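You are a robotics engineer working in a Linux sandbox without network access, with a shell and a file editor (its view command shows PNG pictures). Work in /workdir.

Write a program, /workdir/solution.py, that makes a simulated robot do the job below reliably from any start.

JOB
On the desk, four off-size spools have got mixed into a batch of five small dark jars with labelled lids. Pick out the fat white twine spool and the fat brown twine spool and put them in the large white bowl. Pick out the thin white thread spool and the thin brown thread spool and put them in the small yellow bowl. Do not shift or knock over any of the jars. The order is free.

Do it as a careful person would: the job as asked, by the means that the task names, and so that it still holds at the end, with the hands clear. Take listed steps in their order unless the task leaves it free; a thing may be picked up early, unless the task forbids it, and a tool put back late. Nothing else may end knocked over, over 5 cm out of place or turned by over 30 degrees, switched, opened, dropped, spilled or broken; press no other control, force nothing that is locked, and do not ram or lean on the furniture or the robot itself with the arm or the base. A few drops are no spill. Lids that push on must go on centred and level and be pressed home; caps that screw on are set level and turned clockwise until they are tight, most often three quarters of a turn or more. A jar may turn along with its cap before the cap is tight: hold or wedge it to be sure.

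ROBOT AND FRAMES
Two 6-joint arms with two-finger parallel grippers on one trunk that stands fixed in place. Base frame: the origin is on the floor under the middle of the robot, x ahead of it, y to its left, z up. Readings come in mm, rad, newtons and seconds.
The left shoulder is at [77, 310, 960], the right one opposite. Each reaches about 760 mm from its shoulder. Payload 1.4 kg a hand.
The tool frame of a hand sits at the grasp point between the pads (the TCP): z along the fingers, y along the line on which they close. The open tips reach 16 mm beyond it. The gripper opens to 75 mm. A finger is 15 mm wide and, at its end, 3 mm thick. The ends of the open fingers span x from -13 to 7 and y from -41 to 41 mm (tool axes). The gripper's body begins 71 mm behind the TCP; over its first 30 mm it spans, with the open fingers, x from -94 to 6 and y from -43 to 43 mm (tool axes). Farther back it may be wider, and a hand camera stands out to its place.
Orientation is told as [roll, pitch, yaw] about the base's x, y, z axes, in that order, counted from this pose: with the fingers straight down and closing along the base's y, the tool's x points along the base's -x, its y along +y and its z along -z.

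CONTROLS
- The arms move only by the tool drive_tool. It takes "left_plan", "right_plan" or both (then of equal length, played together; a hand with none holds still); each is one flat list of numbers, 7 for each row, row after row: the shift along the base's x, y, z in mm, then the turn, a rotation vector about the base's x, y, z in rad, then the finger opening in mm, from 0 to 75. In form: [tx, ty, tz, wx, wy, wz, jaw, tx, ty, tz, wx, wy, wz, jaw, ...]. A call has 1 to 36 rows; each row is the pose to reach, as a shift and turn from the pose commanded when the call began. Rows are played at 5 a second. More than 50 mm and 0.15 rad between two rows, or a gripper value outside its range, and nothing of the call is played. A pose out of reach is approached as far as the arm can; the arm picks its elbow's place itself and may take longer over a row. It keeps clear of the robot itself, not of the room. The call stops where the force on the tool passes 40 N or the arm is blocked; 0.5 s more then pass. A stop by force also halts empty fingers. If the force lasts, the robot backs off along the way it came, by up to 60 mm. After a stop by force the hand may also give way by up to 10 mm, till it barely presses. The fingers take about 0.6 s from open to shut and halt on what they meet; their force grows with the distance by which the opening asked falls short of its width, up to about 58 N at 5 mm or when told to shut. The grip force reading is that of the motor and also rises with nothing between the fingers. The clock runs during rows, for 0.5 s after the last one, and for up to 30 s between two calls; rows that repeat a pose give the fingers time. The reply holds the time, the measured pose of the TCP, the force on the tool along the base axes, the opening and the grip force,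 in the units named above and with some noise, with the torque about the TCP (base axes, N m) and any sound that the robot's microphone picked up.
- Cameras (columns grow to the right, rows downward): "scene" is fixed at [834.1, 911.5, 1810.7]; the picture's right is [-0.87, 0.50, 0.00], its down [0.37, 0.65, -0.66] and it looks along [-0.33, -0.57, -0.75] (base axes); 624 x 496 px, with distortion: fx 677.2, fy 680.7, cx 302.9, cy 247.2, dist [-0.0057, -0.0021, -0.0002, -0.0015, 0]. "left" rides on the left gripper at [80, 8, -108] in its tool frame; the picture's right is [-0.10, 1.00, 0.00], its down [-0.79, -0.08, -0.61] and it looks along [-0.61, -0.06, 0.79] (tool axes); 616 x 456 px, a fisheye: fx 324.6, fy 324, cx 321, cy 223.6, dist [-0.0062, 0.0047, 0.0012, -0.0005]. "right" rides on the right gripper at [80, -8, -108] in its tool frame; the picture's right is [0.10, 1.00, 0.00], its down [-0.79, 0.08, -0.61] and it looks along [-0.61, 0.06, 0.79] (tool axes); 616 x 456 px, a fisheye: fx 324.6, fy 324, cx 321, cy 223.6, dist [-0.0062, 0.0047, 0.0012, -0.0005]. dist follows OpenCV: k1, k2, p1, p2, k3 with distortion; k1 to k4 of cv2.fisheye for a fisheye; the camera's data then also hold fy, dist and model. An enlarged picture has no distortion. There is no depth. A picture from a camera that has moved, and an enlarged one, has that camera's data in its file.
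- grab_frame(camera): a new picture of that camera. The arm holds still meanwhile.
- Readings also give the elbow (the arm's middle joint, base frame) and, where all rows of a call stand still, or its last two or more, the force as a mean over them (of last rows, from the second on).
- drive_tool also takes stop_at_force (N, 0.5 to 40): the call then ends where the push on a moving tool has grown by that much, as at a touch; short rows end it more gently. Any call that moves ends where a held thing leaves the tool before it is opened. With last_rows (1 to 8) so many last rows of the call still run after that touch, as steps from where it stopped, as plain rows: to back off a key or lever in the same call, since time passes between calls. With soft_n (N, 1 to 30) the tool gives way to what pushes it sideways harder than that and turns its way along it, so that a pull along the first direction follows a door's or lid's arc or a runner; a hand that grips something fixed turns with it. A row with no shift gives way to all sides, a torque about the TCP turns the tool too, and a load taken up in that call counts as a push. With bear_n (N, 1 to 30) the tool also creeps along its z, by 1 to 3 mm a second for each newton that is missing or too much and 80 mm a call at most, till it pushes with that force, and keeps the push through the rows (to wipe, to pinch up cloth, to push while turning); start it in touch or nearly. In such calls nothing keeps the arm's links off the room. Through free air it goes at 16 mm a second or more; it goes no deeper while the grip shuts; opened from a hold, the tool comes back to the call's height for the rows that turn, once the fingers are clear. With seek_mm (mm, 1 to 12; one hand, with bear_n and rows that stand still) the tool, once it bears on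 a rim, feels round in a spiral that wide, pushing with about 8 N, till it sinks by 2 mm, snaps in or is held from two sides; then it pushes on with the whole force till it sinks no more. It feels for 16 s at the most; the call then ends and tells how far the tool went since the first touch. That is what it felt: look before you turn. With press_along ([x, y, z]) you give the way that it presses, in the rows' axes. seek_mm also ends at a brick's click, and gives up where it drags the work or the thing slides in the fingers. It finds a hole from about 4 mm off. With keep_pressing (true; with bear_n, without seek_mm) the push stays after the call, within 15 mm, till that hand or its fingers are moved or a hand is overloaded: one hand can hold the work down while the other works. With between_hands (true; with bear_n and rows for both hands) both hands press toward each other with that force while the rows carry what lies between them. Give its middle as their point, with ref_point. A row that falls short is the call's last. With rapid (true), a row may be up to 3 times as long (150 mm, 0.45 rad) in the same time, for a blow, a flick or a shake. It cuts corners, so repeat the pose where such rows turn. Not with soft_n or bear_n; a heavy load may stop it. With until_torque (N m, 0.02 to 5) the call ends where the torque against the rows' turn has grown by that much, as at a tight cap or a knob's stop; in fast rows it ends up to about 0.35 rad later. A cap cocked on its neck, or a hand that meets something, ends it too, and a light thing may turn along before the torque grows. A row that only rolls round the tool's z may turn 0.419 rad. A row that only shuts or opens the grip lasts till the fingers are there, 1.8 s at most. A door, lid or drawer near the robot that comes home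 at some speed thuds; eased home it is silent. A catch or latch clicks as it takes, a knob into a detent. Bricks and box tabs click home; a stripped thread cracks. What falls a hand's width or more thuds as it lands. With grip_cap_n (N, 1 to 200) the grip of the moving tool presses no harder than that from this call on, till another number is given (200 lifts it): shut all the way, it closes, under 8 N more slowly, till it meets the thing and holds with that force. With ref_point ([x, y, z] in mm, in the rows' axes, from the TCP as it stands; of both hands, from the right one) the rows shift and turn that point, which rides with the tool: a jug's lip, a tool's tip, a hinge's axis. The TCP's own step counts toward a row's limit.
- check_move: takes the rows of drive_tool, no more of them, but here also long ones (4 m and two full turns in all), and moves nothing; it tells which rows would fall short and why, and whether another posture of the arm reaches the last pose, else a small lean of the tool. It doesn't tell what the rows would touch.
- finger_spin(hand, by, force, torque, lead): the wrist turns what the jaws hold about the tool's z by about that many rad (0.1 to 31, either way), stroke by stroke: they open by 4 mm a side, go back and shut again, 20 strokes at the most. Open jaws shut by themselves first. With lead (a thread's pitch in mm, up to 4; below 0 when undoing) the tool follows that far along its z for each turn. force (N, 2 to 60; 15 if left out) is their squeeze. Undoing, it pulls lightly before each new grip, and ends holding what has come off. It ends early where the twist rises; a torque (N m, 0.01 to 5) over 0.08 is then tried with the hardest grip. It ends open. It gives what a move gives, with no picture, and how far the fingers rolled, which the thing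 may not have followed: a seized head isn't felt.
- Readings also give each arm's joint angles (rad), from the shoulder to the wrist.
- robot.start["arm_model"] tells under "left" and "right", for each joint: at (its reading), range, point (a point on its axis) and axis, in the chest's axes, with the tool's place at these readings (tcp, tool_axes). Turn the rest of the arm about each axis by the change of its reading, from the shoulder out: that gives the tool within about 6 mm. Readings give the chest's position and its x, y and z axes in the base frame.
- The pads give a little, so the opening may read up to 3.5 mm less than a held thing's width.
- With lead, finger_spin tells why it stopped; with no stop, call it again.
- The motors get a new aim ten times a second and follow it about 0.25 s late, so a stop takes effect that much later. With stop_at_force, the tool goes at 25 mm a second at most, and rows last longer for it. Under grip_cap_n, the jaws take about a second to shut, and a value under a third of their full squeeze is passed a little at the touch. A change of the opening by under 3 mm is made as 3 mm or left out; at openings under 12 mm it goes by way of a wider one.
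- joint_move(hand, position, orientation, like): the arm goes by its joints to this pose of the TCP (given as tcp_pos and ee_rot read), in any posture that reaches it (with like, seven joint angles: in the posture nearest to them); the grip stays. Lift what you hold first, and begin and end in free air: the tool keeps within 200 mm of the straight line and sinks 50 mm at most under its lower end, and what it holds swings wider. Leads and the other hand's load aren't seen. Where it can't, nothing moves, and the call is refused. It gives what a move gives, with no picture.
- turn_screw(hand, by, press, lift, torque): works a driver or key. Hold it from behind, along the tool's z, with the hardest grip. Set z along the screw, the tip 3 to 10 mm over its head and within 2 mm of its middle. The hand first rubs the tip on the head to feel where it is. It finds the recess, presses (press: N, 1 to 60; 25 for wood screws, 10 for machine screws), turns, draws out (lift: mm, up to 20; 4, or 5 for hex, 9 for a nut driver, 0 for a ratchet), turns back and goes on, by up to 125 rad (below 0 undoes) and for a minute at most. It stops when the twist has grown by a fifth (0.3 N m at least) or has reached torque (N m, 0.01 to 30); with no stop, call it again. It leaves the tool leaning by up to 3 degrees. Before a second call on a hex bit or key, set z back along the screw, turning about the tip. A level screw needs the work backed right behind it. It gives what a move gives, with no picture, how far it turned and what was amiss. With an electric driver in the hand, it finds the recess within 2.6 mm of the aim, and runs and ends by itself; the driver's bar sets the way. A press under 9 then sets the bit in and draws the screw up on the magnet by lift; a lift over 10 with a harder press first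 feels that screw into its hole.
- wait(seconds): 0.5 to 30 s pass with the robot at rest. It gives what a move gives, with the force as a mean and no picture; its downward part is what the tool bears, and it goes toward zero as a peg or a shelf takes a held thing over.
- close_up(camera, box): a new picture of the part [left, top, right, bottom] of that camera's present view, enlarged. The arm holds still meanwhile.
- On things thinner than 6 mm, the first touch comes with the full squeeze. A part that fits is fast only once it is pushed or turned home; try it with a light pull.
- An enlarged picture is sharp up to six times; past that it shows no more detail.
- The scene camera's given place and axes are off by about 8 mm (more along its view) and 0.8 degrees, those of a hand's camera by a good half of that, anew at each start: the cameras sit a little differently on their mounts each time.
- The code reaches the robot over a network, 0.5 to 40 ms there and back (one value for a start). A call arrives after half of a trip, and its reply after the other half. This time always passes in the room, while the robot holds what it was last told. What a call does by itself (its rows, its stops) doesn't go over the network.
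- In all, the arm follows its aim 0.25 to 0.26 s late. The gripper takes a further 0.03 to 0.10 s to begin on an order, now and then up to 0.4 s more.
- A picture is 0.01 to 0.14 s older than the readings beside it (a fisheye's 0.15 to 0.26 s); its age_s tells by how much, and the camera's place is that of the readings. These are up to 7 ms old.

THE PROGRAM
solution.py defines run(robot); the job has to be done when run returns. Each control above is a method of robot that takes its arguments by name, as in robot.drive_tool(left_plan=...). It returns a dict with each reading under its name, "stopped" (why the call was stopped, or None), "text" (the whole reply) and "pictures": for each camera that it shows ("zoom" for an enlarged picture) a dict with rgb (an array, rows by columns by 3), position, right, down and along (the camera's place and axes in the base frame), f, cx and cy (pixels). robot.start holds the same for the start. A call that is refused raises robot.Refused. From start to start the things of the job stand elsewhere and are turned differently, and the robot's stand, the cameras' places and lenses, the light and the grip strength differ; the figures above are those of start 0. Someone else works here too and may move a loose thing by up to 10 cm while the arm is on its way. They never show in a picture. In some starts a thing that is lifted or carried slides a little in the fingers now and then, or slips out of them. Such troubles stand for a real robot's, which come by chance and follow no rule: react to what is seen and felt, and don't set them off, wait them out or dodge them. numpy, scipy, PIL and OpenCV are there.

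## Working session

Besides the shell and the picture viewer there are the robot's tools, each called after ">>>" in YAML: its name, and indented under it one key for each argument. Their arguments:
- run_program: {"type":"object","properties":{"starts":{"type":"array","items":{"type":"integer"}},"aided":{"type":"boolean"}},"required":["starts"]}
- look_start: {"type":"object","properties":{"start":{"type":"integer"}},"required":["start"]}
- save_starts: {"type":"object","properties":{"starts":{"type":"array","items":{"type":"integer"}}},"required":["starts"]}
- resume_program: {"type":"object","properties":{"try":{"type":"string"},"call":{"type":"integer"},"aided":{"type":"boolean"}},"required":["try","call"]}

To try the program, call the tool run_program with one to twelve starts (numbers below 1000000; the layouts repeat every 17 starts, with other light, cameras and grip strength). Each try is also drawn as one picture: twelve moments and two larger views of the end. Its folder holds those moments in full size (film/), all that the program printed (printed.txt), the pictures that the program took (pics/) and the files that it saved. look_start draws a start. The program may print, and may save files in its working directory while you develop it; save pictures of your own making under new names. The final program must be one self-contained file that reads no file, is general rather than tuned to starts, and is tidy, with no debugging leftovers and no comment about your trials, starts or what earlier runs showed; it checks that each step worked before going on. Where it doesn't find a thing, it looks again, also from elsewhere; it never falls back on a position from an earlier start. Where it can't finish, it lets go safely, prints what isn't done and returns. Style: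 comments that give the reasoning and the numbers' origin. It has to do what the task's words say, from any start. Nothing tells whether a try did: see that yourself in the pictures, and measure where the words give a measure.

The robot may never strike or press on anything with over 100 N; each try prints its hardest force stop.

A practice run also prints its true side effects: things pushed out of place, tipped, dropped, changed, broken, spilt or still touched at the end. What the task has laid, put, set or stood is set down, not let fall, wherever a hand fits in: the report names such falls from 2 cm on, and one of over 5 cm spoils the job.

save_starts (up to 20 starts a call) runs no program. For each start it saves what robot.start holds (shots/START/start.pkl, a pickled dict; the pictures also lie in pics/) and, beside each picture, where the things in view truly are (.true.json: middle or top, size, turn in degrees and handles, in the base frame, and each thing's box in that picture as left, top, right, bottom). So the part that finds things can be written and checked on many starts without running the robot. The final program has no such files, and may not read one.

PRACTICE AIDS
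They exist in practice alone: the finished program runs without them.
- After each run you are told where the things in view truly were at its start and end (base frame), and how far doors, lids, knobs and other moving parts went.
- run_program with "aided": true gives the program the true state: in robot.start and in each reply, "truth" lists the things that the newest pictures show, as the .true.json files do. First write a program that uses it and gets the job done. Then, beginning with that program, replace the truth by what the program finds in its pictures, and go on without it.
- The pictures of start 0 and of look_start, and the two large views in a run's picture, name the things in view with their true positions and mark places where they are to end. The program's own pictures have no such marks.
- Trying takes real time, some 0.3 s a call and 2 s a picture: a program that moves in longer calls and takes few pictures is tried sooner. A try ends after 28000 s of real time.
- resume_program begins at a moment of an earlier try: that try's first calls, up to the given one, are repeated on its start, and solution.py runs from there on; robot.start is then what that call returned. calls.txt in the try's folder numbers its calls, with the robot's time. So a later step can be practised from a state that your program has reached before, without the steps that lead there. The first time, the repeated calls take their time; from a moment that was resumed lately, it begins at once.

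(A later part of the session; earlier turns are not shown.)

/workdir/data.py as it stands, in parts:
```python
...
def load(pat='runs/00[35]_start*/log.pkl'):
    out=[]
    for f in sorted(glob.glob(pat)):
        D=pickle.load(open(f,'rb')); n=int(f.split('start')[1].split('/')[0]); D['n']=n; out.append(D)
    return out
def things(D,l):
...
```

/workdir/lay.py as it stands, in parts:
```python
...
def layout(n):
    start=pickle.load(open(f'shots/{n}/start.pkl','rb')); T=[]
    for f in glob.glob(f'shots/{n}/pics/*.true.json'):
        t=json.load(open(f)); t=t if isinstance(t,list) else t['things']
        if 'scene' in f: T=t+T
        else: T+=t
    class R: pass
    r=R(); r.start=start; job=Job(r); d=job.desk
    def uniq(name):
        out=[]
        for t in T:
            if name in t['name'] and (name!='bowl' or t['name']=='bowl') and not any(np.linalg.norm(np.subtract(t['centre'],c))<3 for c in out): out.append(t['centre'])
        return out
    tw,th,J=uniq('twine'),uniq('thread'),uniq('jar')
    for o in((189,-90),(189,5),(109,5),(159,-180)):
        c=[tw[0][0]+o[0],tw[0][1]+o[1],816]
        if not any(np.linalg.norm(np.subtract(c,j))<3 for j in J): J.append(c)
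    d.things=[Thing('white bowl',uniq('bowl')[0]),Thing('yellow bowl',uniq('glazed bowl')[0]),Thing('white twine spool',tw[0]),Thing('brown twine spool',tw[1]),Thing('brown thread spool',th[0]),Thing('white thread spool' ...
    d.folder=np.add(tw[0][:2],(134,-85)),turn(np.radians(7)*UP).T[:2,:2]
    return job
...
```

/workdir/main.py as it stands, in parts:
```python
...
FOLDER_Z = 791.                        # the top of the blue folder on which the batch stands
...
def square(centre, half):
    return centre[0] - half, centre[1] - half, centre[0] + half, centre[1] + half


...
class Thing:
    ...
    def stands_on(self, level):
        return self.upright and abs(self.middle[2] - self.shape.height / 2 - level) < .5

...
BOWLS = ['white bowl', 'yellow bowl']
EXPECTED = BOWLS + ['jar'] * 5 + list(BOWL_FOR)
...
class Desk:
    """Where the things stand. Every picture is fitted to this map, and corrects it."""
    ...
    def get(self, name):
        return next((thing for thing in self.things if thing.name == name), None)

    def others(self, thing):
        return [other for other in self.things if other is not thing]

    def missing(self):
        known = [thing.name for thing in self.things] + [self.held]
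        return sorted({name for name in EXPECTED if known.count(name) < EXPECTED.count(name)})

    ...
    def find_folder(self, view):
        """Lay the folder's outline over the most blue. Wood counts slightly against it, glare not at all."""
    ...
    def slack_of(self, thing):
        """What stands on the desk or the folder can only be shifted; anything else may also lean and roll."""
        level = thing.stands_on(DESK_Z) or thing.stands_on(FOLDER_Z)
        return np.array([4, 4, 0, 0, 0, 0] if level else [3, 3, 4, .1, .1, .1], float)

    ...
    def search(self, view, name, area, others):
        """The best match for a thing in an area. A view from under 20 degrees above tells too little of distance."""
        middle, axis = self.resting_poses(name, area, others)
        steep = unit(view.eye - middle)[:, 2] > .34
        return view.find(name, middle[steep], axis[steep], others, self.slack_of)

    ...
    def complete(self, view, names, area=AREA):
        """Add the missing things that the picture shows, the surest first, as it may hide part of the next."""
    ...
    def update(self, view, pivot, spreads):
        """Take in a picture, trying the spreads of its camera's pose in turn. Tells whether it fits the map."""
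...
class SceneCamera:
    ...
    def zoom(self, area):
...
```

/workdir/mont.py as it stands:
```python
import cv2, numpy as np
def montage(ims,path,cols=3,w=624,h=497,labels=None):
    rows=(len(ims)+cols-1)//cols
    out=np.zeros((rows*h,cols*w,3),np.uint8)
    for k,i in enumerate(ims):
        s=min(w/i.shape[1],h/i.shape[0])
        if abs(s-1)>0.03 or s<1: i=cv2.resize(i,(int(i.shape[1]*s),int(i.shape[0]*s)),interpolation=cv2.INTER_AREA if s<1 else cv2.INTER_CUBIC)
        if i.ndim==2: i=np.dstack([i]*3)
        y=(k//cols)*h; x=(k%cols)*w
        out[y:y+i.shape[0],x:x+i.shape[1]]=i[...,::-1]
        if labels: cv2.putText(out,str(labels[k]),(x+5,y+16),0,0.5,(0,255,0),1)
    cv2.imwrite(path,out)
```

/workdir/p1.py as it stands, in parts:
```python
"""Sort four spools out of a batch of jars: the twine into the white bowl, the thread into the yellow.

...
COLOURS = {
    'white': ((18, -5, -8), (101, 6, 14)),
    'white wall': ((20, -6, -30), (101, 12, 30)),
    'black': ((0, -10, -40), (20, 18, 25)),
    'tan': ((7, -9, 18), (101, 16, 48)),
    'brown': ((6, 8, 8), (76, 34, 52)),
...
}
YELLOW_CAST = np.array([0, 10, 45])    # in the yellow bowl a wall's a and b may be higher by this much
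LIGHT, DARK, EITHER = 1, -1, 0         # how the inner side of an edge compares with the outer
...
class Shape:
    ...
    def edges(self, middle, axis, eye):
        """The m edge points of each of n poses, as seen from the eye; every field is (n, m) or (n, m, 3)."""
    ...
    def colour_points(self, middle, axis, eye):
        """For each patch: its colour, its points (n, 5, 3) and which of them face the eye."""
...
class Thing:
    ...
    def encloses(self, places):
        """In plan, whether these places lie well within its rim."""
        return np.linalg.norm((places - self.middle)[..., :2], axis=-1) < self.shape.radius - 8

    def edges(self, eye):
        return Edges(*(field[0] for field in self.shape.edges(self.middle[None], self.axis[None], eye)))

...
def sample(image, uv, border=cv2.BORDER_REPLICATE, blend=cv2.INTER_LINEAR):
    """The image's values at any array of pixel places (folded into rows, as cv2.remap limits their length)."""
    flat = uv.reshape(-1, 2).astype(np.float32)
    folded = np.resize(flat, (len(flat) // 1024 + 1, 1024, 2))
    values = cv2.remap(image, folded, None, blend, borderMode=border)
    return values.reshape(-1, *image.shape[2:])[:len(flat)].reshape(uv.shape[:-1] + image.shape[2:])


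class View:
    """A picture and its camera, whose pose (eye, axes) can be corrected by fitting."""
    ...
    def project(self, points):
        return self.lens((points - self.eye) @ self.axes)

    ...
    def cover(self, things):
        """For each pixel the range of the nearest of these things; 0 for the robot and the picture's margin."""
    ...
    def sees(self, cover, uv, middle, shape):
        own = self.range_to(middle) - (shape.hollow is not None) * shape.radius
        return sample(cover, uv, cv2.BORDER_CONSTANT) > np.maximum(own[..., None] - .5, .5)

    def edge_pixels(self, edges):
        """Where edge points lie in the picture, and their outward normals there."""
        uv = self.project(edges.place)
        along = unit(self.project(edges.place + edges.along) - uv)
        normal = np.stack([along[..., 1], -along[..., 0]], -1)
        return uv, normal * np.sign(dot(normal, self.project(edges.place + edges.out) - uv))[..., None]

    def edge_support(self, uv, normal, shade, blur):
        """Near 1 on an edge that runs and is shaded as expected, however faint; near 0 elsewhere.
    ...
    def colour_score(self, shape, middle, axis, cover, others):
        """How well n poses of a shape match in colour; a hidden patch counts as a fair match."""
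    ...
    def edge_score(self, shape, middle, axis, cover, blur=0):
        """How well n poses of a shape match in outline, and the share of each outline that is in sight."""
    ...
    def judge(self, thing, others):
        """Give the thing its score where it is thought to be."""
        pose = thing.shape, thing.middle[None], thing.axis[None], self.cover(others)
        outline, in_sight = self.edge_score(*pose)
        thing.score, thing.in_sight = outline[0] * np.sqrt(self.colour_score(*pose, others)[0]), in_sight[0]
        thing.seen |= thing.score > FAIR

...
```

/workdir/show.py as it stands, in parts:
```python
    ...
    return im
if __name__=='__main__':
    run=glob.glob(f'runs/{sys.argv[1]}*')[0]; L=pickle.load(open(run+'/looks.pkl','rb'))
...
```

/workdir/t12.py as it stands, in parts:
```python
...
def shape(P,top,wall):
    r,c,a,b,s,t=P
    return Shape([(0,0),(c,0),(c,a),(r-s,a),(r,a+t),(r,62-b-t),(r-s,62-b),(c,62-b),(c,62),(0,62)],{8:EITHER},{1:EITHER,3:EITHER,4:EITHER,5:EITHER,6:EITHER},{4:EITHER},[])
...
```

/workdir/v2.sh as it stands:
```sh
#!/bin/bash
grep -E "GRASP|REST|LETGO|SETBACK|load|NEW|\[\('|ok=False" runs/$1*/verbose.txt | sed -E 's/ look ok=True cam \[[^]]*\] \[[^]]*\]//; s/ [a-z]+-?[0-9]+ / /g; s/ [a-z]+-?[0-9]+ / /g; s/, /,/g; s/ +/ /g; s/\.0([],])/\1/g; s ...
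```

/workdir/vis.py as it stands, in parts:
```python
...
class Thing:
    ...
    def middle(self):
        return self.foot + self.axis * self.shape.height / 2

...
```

View /workdir/tmp/m.png

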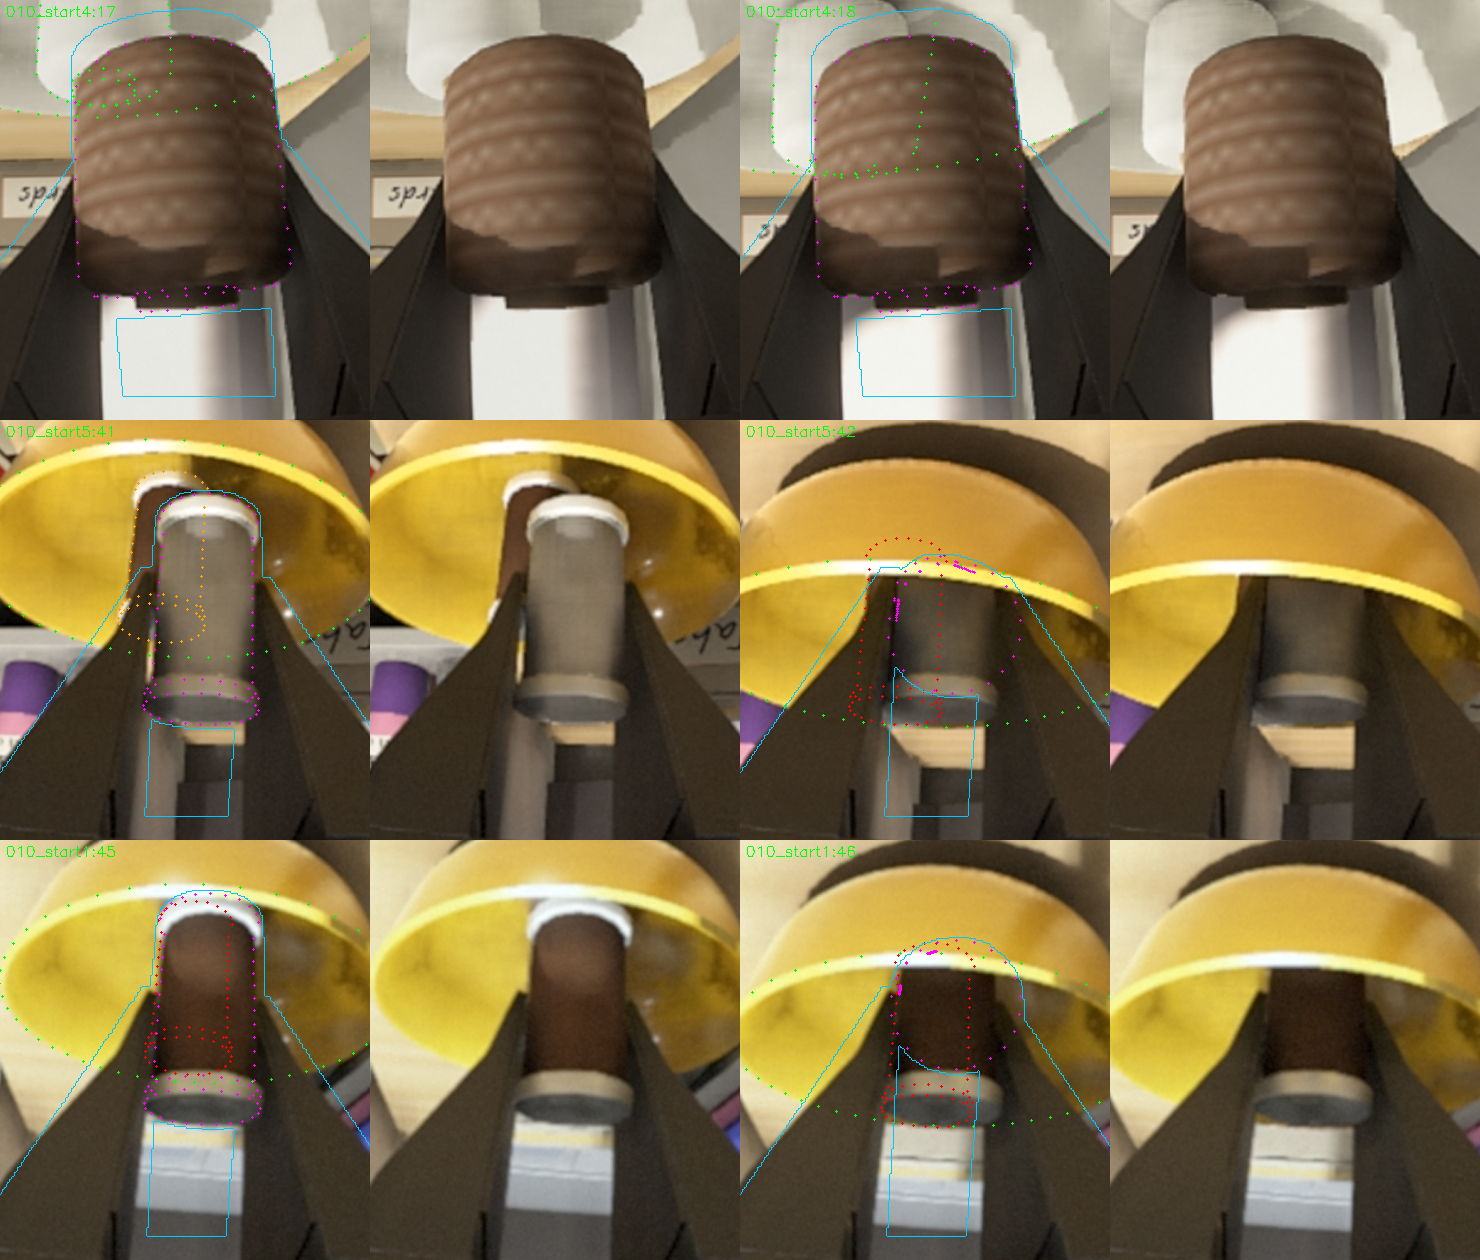

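```bash
cd /workdir && cat > reloc.py <<'E'
# replay the looks in which something was moved by >5 mm, with the present code
from show import *
import time
TN={'white bowl':'bowl','yellow bowl':'glazed bowl'}
def state(L,i):
    l=L[i]; v=View(l['pic']); v.eye,v.axes=l['pose0']; v.blind=l['blind']
    d=Desk(); d.folder=l['folder']; d.upset=set(l['upset']); d.held=l['held']; d.things=[Thing(n,m,a) for n,m,a,s in l['before']]
    prev=L[i-1] if i else None
    for t in d.things:
        t.slack=d.slack_of(t); t.seen=False
        for (n,m,a,s),sl in zip(prev['after'],prev['slack']) if prev else []:
            if n==t.name and np.allclose(m,t.middle): t.slack=sl; t.seen=True
    return d,v,l
def true_off(l,things,name,middle):
    T=l['truth'] or []
    kind=lambda n: TN.get(n, n.split(' ',1)[-1])
    offs=[]
    for t in things:
        c=[np.array(x['centre']) for x in T if x['name'].endswith(kind(t.name)) and (t.name!='white bowl' or x['name']=='bowl')]
        if c and t.name!=name and t.score>.3:
            o=min((t.middle-x for x in c),key=np.linalg.norm)
            if np.linalg.norm(o)<60: offs.append((np.linalg.norm(t.middle-middle),o))
    c=[np.array(x['centre']) for x in T if x['name'].endswith(kind(name))]
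    if not offs or not c: return None
    off=min(offs,key=lambda o:o[0])[1]*(1,1,0)
    return round(float(min(np.linalg.norm(middle-off-x) for x in c)))
if __name__=='__main__':
  for f in sorted(glob.glob(f'runs/{sys.argv[1]}/looks.pkl')):
    L=pickle.load(open(f,'rb'))
    for i,l in enumerate(L):
        ch=[k for k,(a,b) in enumerate(zip(l['before'],l['after'])) if np.linalg.norm(a[1]-b[1])>7]
        if not ch: continue
        d,v,l=state(L,i); old=copy.deepcopy(d.things); ok=d.update(v,l['pivot'],l['spreads'])
        for k in ch:
            t=d.things[k]; v.judge(old[k],d.others(t))
            print(f.split('/')[1][4:],f'L{i}',l.get('side','scene')[0],'held' if l['held'] else '',t.name.replace(' spool',''),'was',round(np.linalg.norm(l['after'][k][1]-l['before'][k][1])),'now',round(np.linalg.norm(t.middle-old[k].middle)),
              f'old {old[k].score:.2f}/{old[k].in_sight:.2f} new {t.score:.2f}/{t.in_sight:.2f}','err',true_off(l,d.things,t.name,old[k].middle),'->',true_off(l,d.things,t.name,t.middle))
E
python reloc.py '010*'
```

```text
start1 L62 r  brown thread was 8 now 8 old 0.10/1.00 new 0.39/1.00 err 6 -> 4
start10 L1 l  white twine was 52 now 52 old -0.00/0.86 new 0.72/1.00 err 52 -> 0
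start10 L50 s  white thread was 11 now 11 old -0.00/0.89 new 0.61/0.86 err 11 -> 3
start11 L24 r  yellow bowl was 8 now 8 old 0.09/0.54 new 0.42/0.58 err 8 -> 1
start2 L17 l  white twine was 31 now 31 old 0.00/1.00 new 0.74/1.00 err 30 -> 1
start2 L67 s  brown thread was 8 now 8 old 0.03/0.76 new 0.50/0.51 err 9 -> 1
start4 L0 l  white bowl was 8 now 8 old 0.12/0.35 new 0.43/0.37 err 5 -> 3
start4 L18 l held white twine was 20 now 20 old 0.22/0.34 new 0.41/0.51 err 3 -> 22
start4 L24 l  white twine was 23 now 23 old 0.01/0.74 new 0.56/0.70 err 22 -> 2
start4 L24 l  brown twine was 10 now 10 old 0.18/1.00 new 0.69/1.00 err 11 -> 2
start4 L47 r  white thread was 9 now 9 old 0.02/0.89 new 0.51/0.86 err 11 -> 2
start5 L22 r  brown thread was 76 now 76 old 0.01/1.00 new 0.65/1.00 err 52 -> 10
start5 L23 r  brown thread was 11 now 11 old -0.00/1.00 new 0.66/1.00 err 10 -> 1
start5 L65 r  white thread was 50 now 50 old 0.03/1.00 new 0.62/1.00 err 51 -> 2
start6 L12 l  brown twine was 68 now 68 old 0.00/1.00 new 0.63/0.86 err 69 -> 2
start7 L11 l  brown twine was 30 now 30 old -0.00/0.90 new 0.61/1.00 err 31 -> 1
start8 L7 l  brown thread was 42 now 42 old 0.00/1.00 new 0.45/0.89 err 39 -> 4
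start8 L17 l  jar was 41 now 41 old 0.01/0.87 new 0.45/1.00 err 40 -> 2
start8 L33 r  brown thread was 53 now 53 old -0.00/1.00 new 0.56/1.00 err 52 -> 1
start8 L60 s  brown thread was 12 now 12 old -0.01/0.97 new 0.57/0.84 err 10 -> 2
start8 L60 s  white thread was 17 now 17 old 0.00/0.40 new 0.42/0.56 err 18 -> 2
start9 L11 l  brown twine was 54 now 54 old -0.00/1.00 new 0.67/1.00 err 52 -> 1
start9 L46 s  white thread was 10 now 10 old -0.00/0.81 new 0.51/0.66 err 11 -> 1
```

```bash
cd /workdir && for s in 2 8; do head -40 runs/010_start$s/verbose.txt | grep -E "look|GRASP" | sed -E 's/ cam \[[^]]*\] \[[^]]*\]//; s/\.0([],])/\1/g' | cut -c1-210 | head -18; echo; done; ls runs/010_start2/pics | head -5; python - <<'E'
import sys; sys.path.insert(0,'/workdir')
from mont import montage
import glob,cv2
ims=[]
for s in (2,8):
    f=sorted(glob.glob(f'runs/010_start{s}/pics/*zoom*.png'))[:2]; print(f)
    ims+=[cv2.imread(x)[...,::-1] for x in f]
montage(ims,'tmp/m.png',2,700,520,['2','2','8','8'])
E
```

```text
  #5 L0 look ok=True wbo0 ybo65 wtw0 j0 j63 bth53 btw50 j15 j41 j52  0.7s
  #6 L1 look ok=True wbo0 ybo71 wtw71 j63 j61 bth55 btw59 j54 j55 j52  1.0s
  #7 L2 look ok=True wbo75 ybo0 wtw71 j61 j60 bth0 btw57 j0 j50 j0  1.1s
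  #8 L3 look ok=True wbo75 ybo0 wtw0 j0 j0 bth0 btw0 j0 j0 j0  0.5s
  #9 L4 look ok=True wbo0 ybo76 wtw72 j61 j60 bth55 btw57 j52 j52 j49  1.1s
  #10 L5 look ok=True wbo15 ybo55 wtw72 j60 j58 bth56 btw56 j52 j51 j51  1.1s
  #11 L6 look ok=True wbo51 ybo70 wtw69 j59 j58 bth56 btw58 j50 j51 j48  0.9s
  #12 L7 look ok=True wbo80 ybo0 wtw64 j28 j37 bth0 btw55 j0 j49 j0  1.1s
  #21 L8 look ok=True wbo51 ybo13 wtw79 j0 j42 bth45 btw65 j42 j28 j35  1.1s
  #23 L9 look ok=True wbo46 ybo32 wtw79 j0 j41 bth45 btw66 j41 j36 j34  1.1s
  #25 L10 look ok=True wbo72 ybo0 wtw71 j38 j35 bth9 btw9 j37 j35 j37  0.8s
  #27 L11 look ok=True wbo35 ybo58 wtw77 j38 j21 bth-1 btw18 j19 j38 j0  1.0s
  #29 L12 look ok=True wbo74 ybo65 wtw77 j38 j0 bth39 btw57 j0 j28 j0  0.9s
  #39 L13 look ok=True wbo69 ybo74 wtw77 j61 j46 bth62 btw79 j41 j29 j18 wth61 [('NEW', 'white thread spool', [515.4, -128, 817], [0, 0, 1])] 0.9s
  #41 L14 look ok=True wbo62 ybo51 wtw72 j14 j28 bth65 btw76 j46 j49 j57 wth62  0.8s
  #44 L15 look ok=True wbo54 ybo47 wtw79 j13 j41 bth29 btw59 j38 j44 j38 wth0  0.7s
GRASP white twine spool [495.5, 4.5, 822] [-0.  0.  1.] ('tilt', 30, 'yaw', -34.2, 'bearing', -34.2, 'open', 73, 'room', 12.0) 0.9s
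  #46 L16 look ok=True wbo1 ybo76 wtw78 j29 j42 bth21 btw66 j47 j42 j40 wth44  0.9s

  #5 L0 look ok=True ybo40 wbo0 j0 j0 bth61 j0 wtw0 j0 btw49 [('NEW', 'brown twine spool', [535.5, -67.8, 822], [0, 0, 1])] 1.9s
  #6 L1 look ok=True ybo42 wbo0 j75 j76 bth60 j53 wtw63 j64 btw47  1.1s
  #7 L2 look ok=True ybo11 wbo36 j68 j0 bth59 j61 wtw62 j0 btw43  1.4s
  #8 L3 look ok=True ybo0 wbo75 j0 j0 bth0 j0 wtw0 j0 btw0  0.9s
  #9 L4 look ok=True ybo44 wbo0 j73 j74 bth61 j64 wtw39 j64 btw49 j51 [('NEW', 'jar', [704.2, -54.7, 816.5], [0, 0, 1])] 1.6s
  #10 L5 look ok=True ybo41 wbo2 j73 j73 bth59 j63 wtw67 j67 btw45 j50 wth43 [('NEW', 'white thread spool', [608.2, -107.2, 817], [0, 0, 1])] 1.2s
  #19 L6 look ok=True ybo59 wbo50 j42 j0 bth0 j37 wtw73 j51 btw41 j34 wth32 [('white bowl', [-0.4, 6.2, 0])] 1.5s
GRASP white twine spool [518.3, 31.4, 822] [-0.  0.  1.] ('tilt', 30, 'yaw', -30.4, 'bearing', -30.4, 'open', 73, 'room', 12.0) 1.0s
  #21 L7 look ok=True ybo74 wbo12 j41 j-2 bth45 j7 wtw76 j51 btw54 j38 wth29 [('brown thread spool', [11.6, 25.6, 31])] 1.7s
  #23 L8 look ok=True ybo70 wbo8 j24 j-1 bth41 j7 wtw73 j41 btw43 j42 wth21  1.1s
  #25 L9 look ok=True ybo64 wbo0 j15 j-0 bth34 j0 wtw72 j35 btw38 j34 wth17  1.1s
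  #27 L10 look ok=True ybo50 wbo0 j18 j-1 bth17 j0 wtw47 j24 btw20 j25 wth6  0.8s
  #32 L11 look ok=True ybo0 wbo57 j29 j-2 bth0 j34 j23 btw0 j22 wth19  0.4s
  #34 L12 look ok=True ybo0 wbo61 j30 j-4 bth0 j33 j24 btw0 j25 wth11  0.4s
  #36 L13 look ok=True ybo0 wbo62 j28 j-6 bth0 j34 j35 btw0 j31 wth15  0.3s
  #38 L14 look ok=True ybo0 wbo58 j48 j-6 bth0 j44 j20 btw0 j39 wth3  0.2s

000_left.json
000_left.png
000_right.json
000_right.png
000_scene.json
['runs/010_start2/pics/004_zoom.png', 'runs/010_start2/pics/005_zoom.png']
['runs/010_start8/pics/004_zoom.png', 'runs/010_start8/pics/005_zoom.png']
```

View /workdir/tmp/m.png

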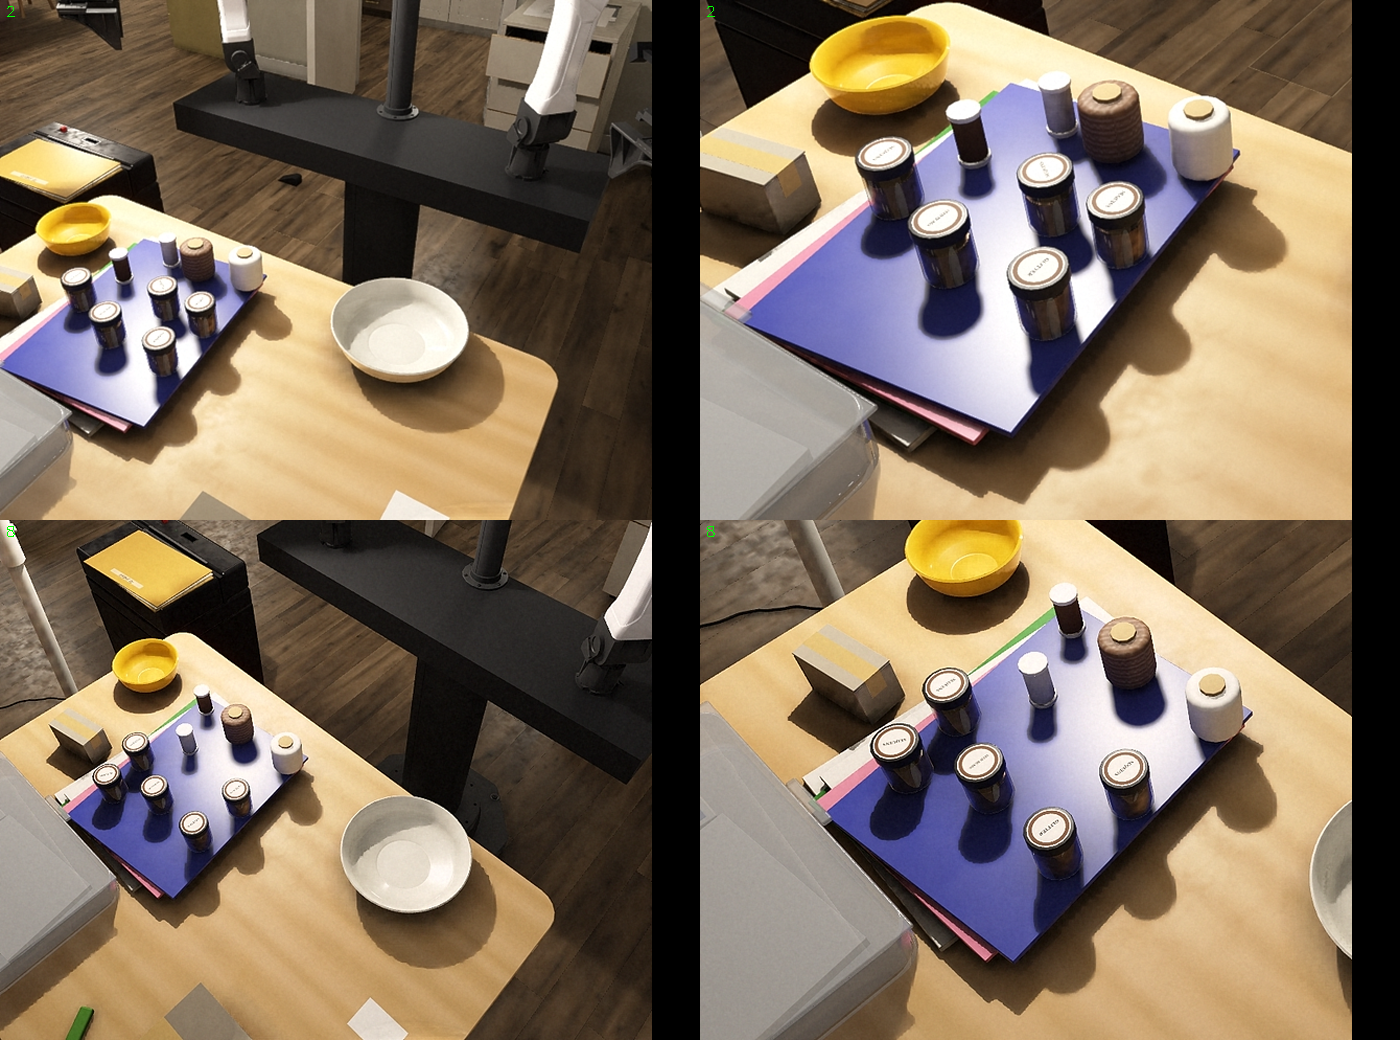

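```bash
cd /workdir && cat runs/010_start8/pics/005_zoom.json | head -c 600; echo; cat > fm.py <<'E'
# first maps from the runs' pictures
from main import *
import glob,json,pickle,sys
def load(f):
    j=json.load(open(f[:-4]+'.json')); j['rgb']=cv2.imread(f)[...,::-1].copy(); return j
def first(run):
    z=[load(f) for f in sorted(glob.glob(f'{run}/pics/*zoom.png'))[:2]]
    d=Desk(); v=View(z[0]); d.find_folder(v); d.complete(v,BOWLS); area=square(d.folder[0],165); v=View(z[1]); d.complete(v,EXPECTED,area)
    return d,v,area
if __name__=='__main__':
  for run in sorted(glob.glob(f'runs/{sys.argv[1]}')):
    d,v,area=first(run)
    print(run[5:],'scale %.2f'%(v.f[0]/np.linalg.norm(np.r_[d.folder[0],820]-v.eye)),' '.join(f'{t.name[:1]+t.name[6:8].strip()}{t.score*100:.0f}'+('' if t.is_bowl or t.stands_on(FOLDER_Z) else '!LOW') for t in d.things),
      [(n,(lambda m:m and (m.middle.round().tolist(),round(float(m.score),2)))(d.search(v,n,area,d.things))) for n in d.missing()])
E
python fm.py '0[01][09]_*'
```

```text
{"position": [878.0, 489.9, 1594.2], "right": [-0.6931, 0.7208, 0.0], "down": [0.5745, 0.5524, -0.6039], "along": [-0.4353, -0.4186, -0.797], "f": 1057.5, "cx": 582.9, "cy": 168.9, "age_s": 0.019}
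009_start12 scale 1.13 wbo75 yb73 j73 wtw69 j62 j61 j60 bth54 j54 btw42 wth38 []
009_start13 scale 1.53 yb63 wbo52 wtw71 btw61 wth55 bth53 j51 j49 j48 j48 j45 []
010_start1 scale 1.55 yb65 wbo55 wtw71 btw63 j55 j57 j55 bth54 j52 wth49 j48 []
010_start10 scale 1.15 yb78 wbo77 j81 j77 wtw69 bth60 j59 btw56 j48 wth51 j48 []
010_start11 scale 1.47 yb66 wbo55 bth60 wtw58 btw56 wth53 j52 j51 j50 j45 j42 []
010_start2 scale 1.21 wbo80 yb74 wtw67 j61 j59 bth54 btw54 j52 j52 j50 [('white thread spool', ([515.0, -128.0, 817.0], 0.34))]
010_start4 scale 1.17 yb75 wbo74 wtw69 btw64 j62 j61 j51 bth50 j49 j49 wth50 []
010_start5 scale 1.51 wbo60 yb58 wtw64 bth63 btw62 j54 j54 j50 wth50 j47 j40 []
010_start6 scale 1.17 yb75 wbo68 j80 wtw72 btw69 j66 j62 j57 bth57 wth54 j47 []
010_start7 scale 1.52 wbo67 yb65 wtw66 btw63 bth60 j59 j55 j53 j52 wth52 j50 []
010_start8 scale 1.09 yb47 wbo42 j63 j76!LOW bth59!LOW j57 wtw56 j54 [('brown twine spool', ([535.0, -68.0, 822.0], 0.37)), ('jar', ([704.0, -49.0, 816.0], 0.23)), ('white thread spool', ([607.0, -108.0, 817.0], 0.36))]
010_start9 scale 1.36 yb68 wbo62 wtw70 j66 btw60 j58 j58 bth56 j51 j51 wth50 []
```

```bash
cd /workdir && cat > tmp/s4.py <<'E'
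import sys; sys.path.insert(0,'/workdir')
from fm import *
from mont import montage
ims=[];lab=[]
for run in ('runs/010_start8','runs/010_start2'):
    d,v,area=first(run); rgb=load(sorted(glob.glob(f'{run}/pics/*zoom.png'))[1])['rgb']
    T=[d.search(v,n,area,d.things) for n in d.missing()]+[t for t in d.things if not t.is_bowl and not t.stands_on(FOLDER_Z)]
    T+=[t for t in d.things if t.name=='white twine spool']
    for t in T:
        k=4; im=cv2.resize(rgb,None,fx=k,fy=k,interpolation=cv2.INTER_CUBIC)
        e=t.edges(v.eye); uv,nrm=v.edge_pixels(e); s=v.edge_support(uv,nrm,e.shade,0)
        for u,x,sh in zip(uv,s,e.shown):
            if sh: cv2.circle(im,tuple(int(q) for q in (u+.5)*k),2,(0,255,0) if x>.4 else (255,0,0),-1)
        u=(v.project(t.middle)*k).astype(int); im=im[max(0,u[1]-180):u[1]+180,max(0,u[0]-180):u[0]+180]
        pose=t.shape,t.middle[None],t.axis[None],v.cover(d.others(t))
        cols=[]
        for c,p,f in t.shape.colour_points(t.middle[None],t.axis[None],v.eye):
            L=sample(v.lab,v.project(p))[0]; cols.append(np.median(np.c_[L[:,:1],100*L[:,1:]/(L[:,:1]+16)],0).round().astype(int).tolist())
        print(run[-6:],t.name,t.middle.round(),'edge',np.round(v.edge_score(*pose),2).ravel(),'colour',v.colour_score(*pose,d.things).round(2),cols)
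        ims.append(im); lab.append(t.name)
montage(ims,'tmp/m.png',4,360,360,lab)
E
python tmp/s4.py
```

```text
start8 brown twine spool [535. -68. 822.] edge [0.51 1.  ] colour [0.53] [[85, 2, 31], [72, 10, 22], [12, 26, 10], [17, 24, 12]]
start8 jar [704. -49. 816.] edge [0.31 1.  ] colour [0.58] [[94, 1, 6], [8, 13, 13]]
start8 white thread spool [ 607. -108.  817.] edge [0.47 1.  ] colour [0.6] [[98, 1, 3], [28, 15, -26], [35, 13, -16]]
start8 jar [ 666. -166.  786.] edge [0.8 1. ] colour [0.9] [[96, 1, 5], [3, 13, -19]]
start8 brown thread spool [ 524. -178.  786.] edge [0.59 1.  ] colour [0.97] [[98, 1, 3], [7, 28, 17], [10, 30, 27]]
start8 white twine spool [520.  31. 822.] edge [0.57 1.  ] colour [0.96] [[83, 3, 32], [96, 1, 6], [49, 9, 20], [49, 9, 19]]
start2 white thread spool [ 515. -128.  817.] edge [0.52 0.99] colour [0.42] [[100, 0, 0], [26, 16, -16], [33, 13, -11]]
start2 white twine spool [495.   5. 822.] edge [0.69 1.  ] colour [0.96] [[89, 0, 30], [99, -1, 3], [54, 9, 15], [55, 8, 14]]
```

View /workdir/tmp/m.png

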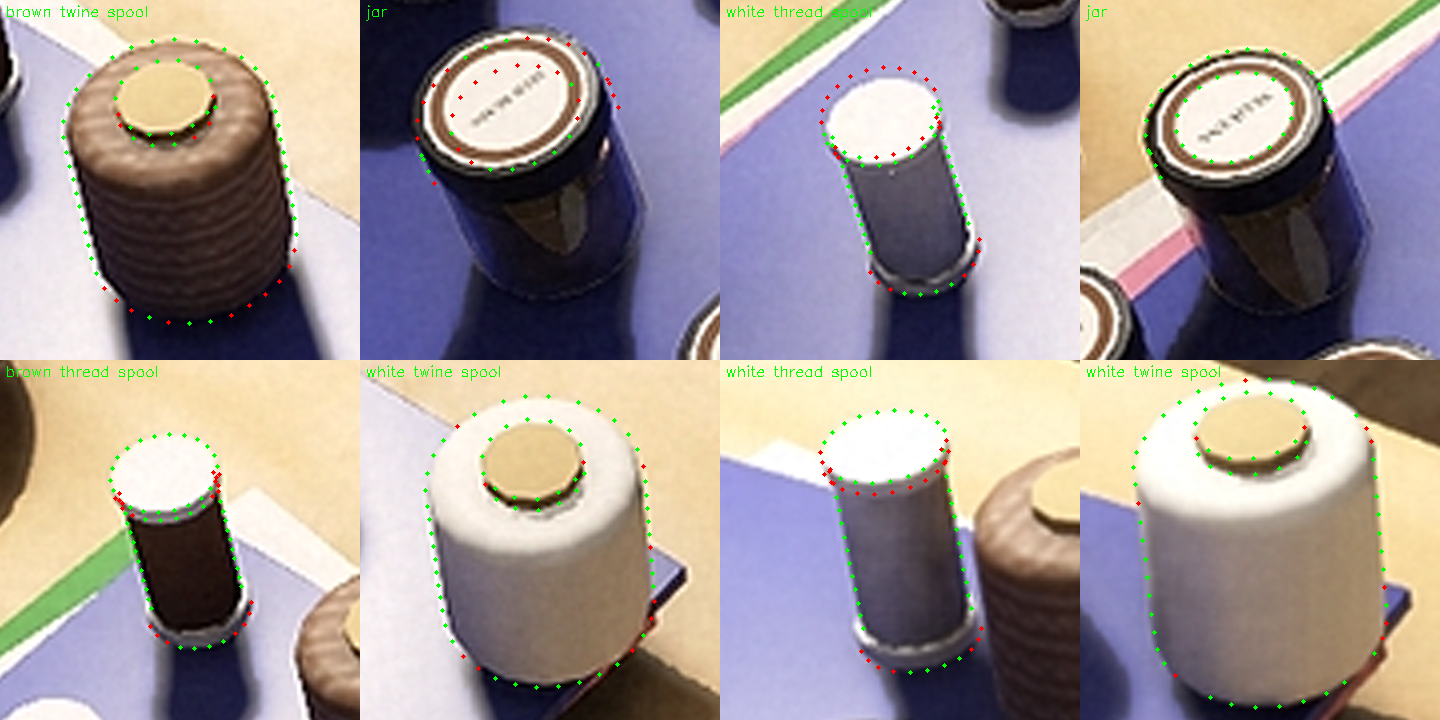

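```bash
cd /workdir && cat > tmp/s5.py <<'E'
import sys; sys.path.insert(0,'/workdir')
from show import *
import collections
S=collections.defaultdict(list)
for f in sorted(glob.glob('runs/0[01][09]_*/looks.pkl')):
    for l in pickle.load(open(f,'rb'))[::2]:
        if not l['ok']: continue
        v=View(l['pic']); v.eye,v.axes=l['pose']; v.blind=l['blind']
        T=[Thing(n,m,a) for n,m,a,s in l['after']]
        yb=[t for t in T if t.name=='yellow bowl']
        for t in T:
            if yb and t is not yb[0] and yb[0].encloses(t.middle): continue
            cover=v.cover([o for o in T if o is not t]); e,ins=v.edge_score(t.shape,t.middle[None],t.axis[None],cover)
            if e[0]<.42: continue
            for k,(c,p,fc) in enumerate(t.shape.colour_points(t.middle[None],t.axis[None],v.eye)):
                uv=v.project(p); seen=(fc&v.sees(cover,uv,t.middle[None],t.shape))[0]
                L=sample(v.lab,uv)[0][seen]
                S[t.name,min(k,1 if 'twine' not in t.name else 2),c,'side' in l]+=np.c_[L[:,:1],100*L[:,1:]/(L[:,:1]+16)].tolist()
for k in sorted(S):
    a=np.array(S[k]); lo,hi=np.percentile(a,[3,97],axis=0).round().astype(int)
    print(k[0][:12],k[2],'hand' if k[3] else 'scene',len(a),lo.tolist(),hi.tolist(),'box',COLOURS[k[2]])
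E
python tmp/s5.py
```

```text
brown thread white scene 30 [98, 0, 0] [100, 1, 3] box ((18, -5, -8), (101, 6, 14))
brown thread white hand 354 [36, -3, -2] [100, 3, 10] box ((18, -5, -8), (101, 6, 14))
brown thread dark brown scene 60 [4, 17, 8] [12, 34, 30] box ((2, 15, 8), (42, 40, 65))
brown thread dark brown hand 900 [3, 12, 6] [39, 34, 50] box ((2, 15, 8), (42, 40, 65))
brown twine  tan scene 75 [66, 0, 28] [91, 6, 37] box ((7, -9, 18), (101, 16, 48))
brown twine  tan hand 289 [25, -1, 27] [87, 12, 41] box ((7, -9, 18), (101, 16, 48))
brown twine  brown scene 75 [39, 7, 17] [81, 18, 32] box ((6, 8, 8), (76, 34, 52))
brown twine  brown hand 305 [10, 3, 18] [72, 20, 36] box ((6, 8, 8), (76, 34, 52))
brown twine  brown scene 129 [9, 10, 1] [26, 27, 37] box ((6, 8, 8), (76, 34, 52))
brown twine  brown hand 813 [7, 12, 7] [32, 28, 41] box ((6, 8, 8), (76, 34, 52))
jar white scene 302 [73, -1, 0] [100, 2, 7] box ((18, -5, -8), (101, 6, 14))
jar white hand 1545 [44, -2, -1] [100, 3, 10] box ((18, -5, -8), (101, 6, 14))
jar black scene 287 [2, 5, -51] [10, 24, 24] box ((0, -10, -40), (20, 18, 25))
jar black hand 2447 [2, 1, -24] [14, 12, 17] box ((0, -10, -40), (20, 18, 25))
white bowl white wall scene 45 [40, -2, 7] [92, 2, 18] box ((20, -6, -30), (101, 12, 30))
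white bowl white wall hand 348 [30, -4, 0] [100, 3, 17] box ((20, -6, -30), (101, 12, 30))
white bowl white wall scene 45 [28, -2, 1] [96, 2, 19] box ((20, -6, -30), (101, 12, 30))
white bowl white wall hand 348 [22, -4, 1] [100, 11, 26] box ((20, -6, -30), (101, 12, 30))
white thread white hand 391 [33, -3, -1] [100, 2, 10] box ((18, -5, -8), (101, 6, 14))
white thread white wall hand 977 [18, -2, -30] [96, 16, 13] box ((20, -6, -30), (101, 12, 30))
white twine  tan scene 60 [65, 0, 29] [89, 6, 36] box ((7, -9, 18), (101, 16, 48))
white twine  tan hand 263 [27, -1, 28] [88, 11, 41] box ((7, -9, 18), (101, 16, 48))
white twine  white scene 59 [83, -1, 1] [100, 1, 7] box ((18, -5, -8), (101, 6, 14))
white twine  white hand 292 [24, -3, 0] [100, 8, 34] box ((18, -5, -8), (101, 6, 14))
white twine  white wall scene 109 [24, -3, -8] [66, 11, 27] box ((20, -6, -30), (101, 12, 30))
white twine  white wall hand 578 [30, -2, 2] [88, 9, 27] box ((20, -6, -30), (101, 12, 30))
yellow bowl yellow scene 53 [21, -6, 47] [90, 22, 84] box ((15, -18, 50), (101, 38, 95))
yellow bowl yellow hand 593 [22, -12, 44] [93, 27, 84] box ((15, -18, 50), (101, 38, 95))
yellow bowl yellow scene 54 [13, -7, 46] [93, 38, 86] box ((15, -18, 50), (101, 38, 95))
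yellow bowl yellow hand 582 [20, -11, 32] [92, 31, 84] box ((15, -18, 50), (101, 38, 95))
```

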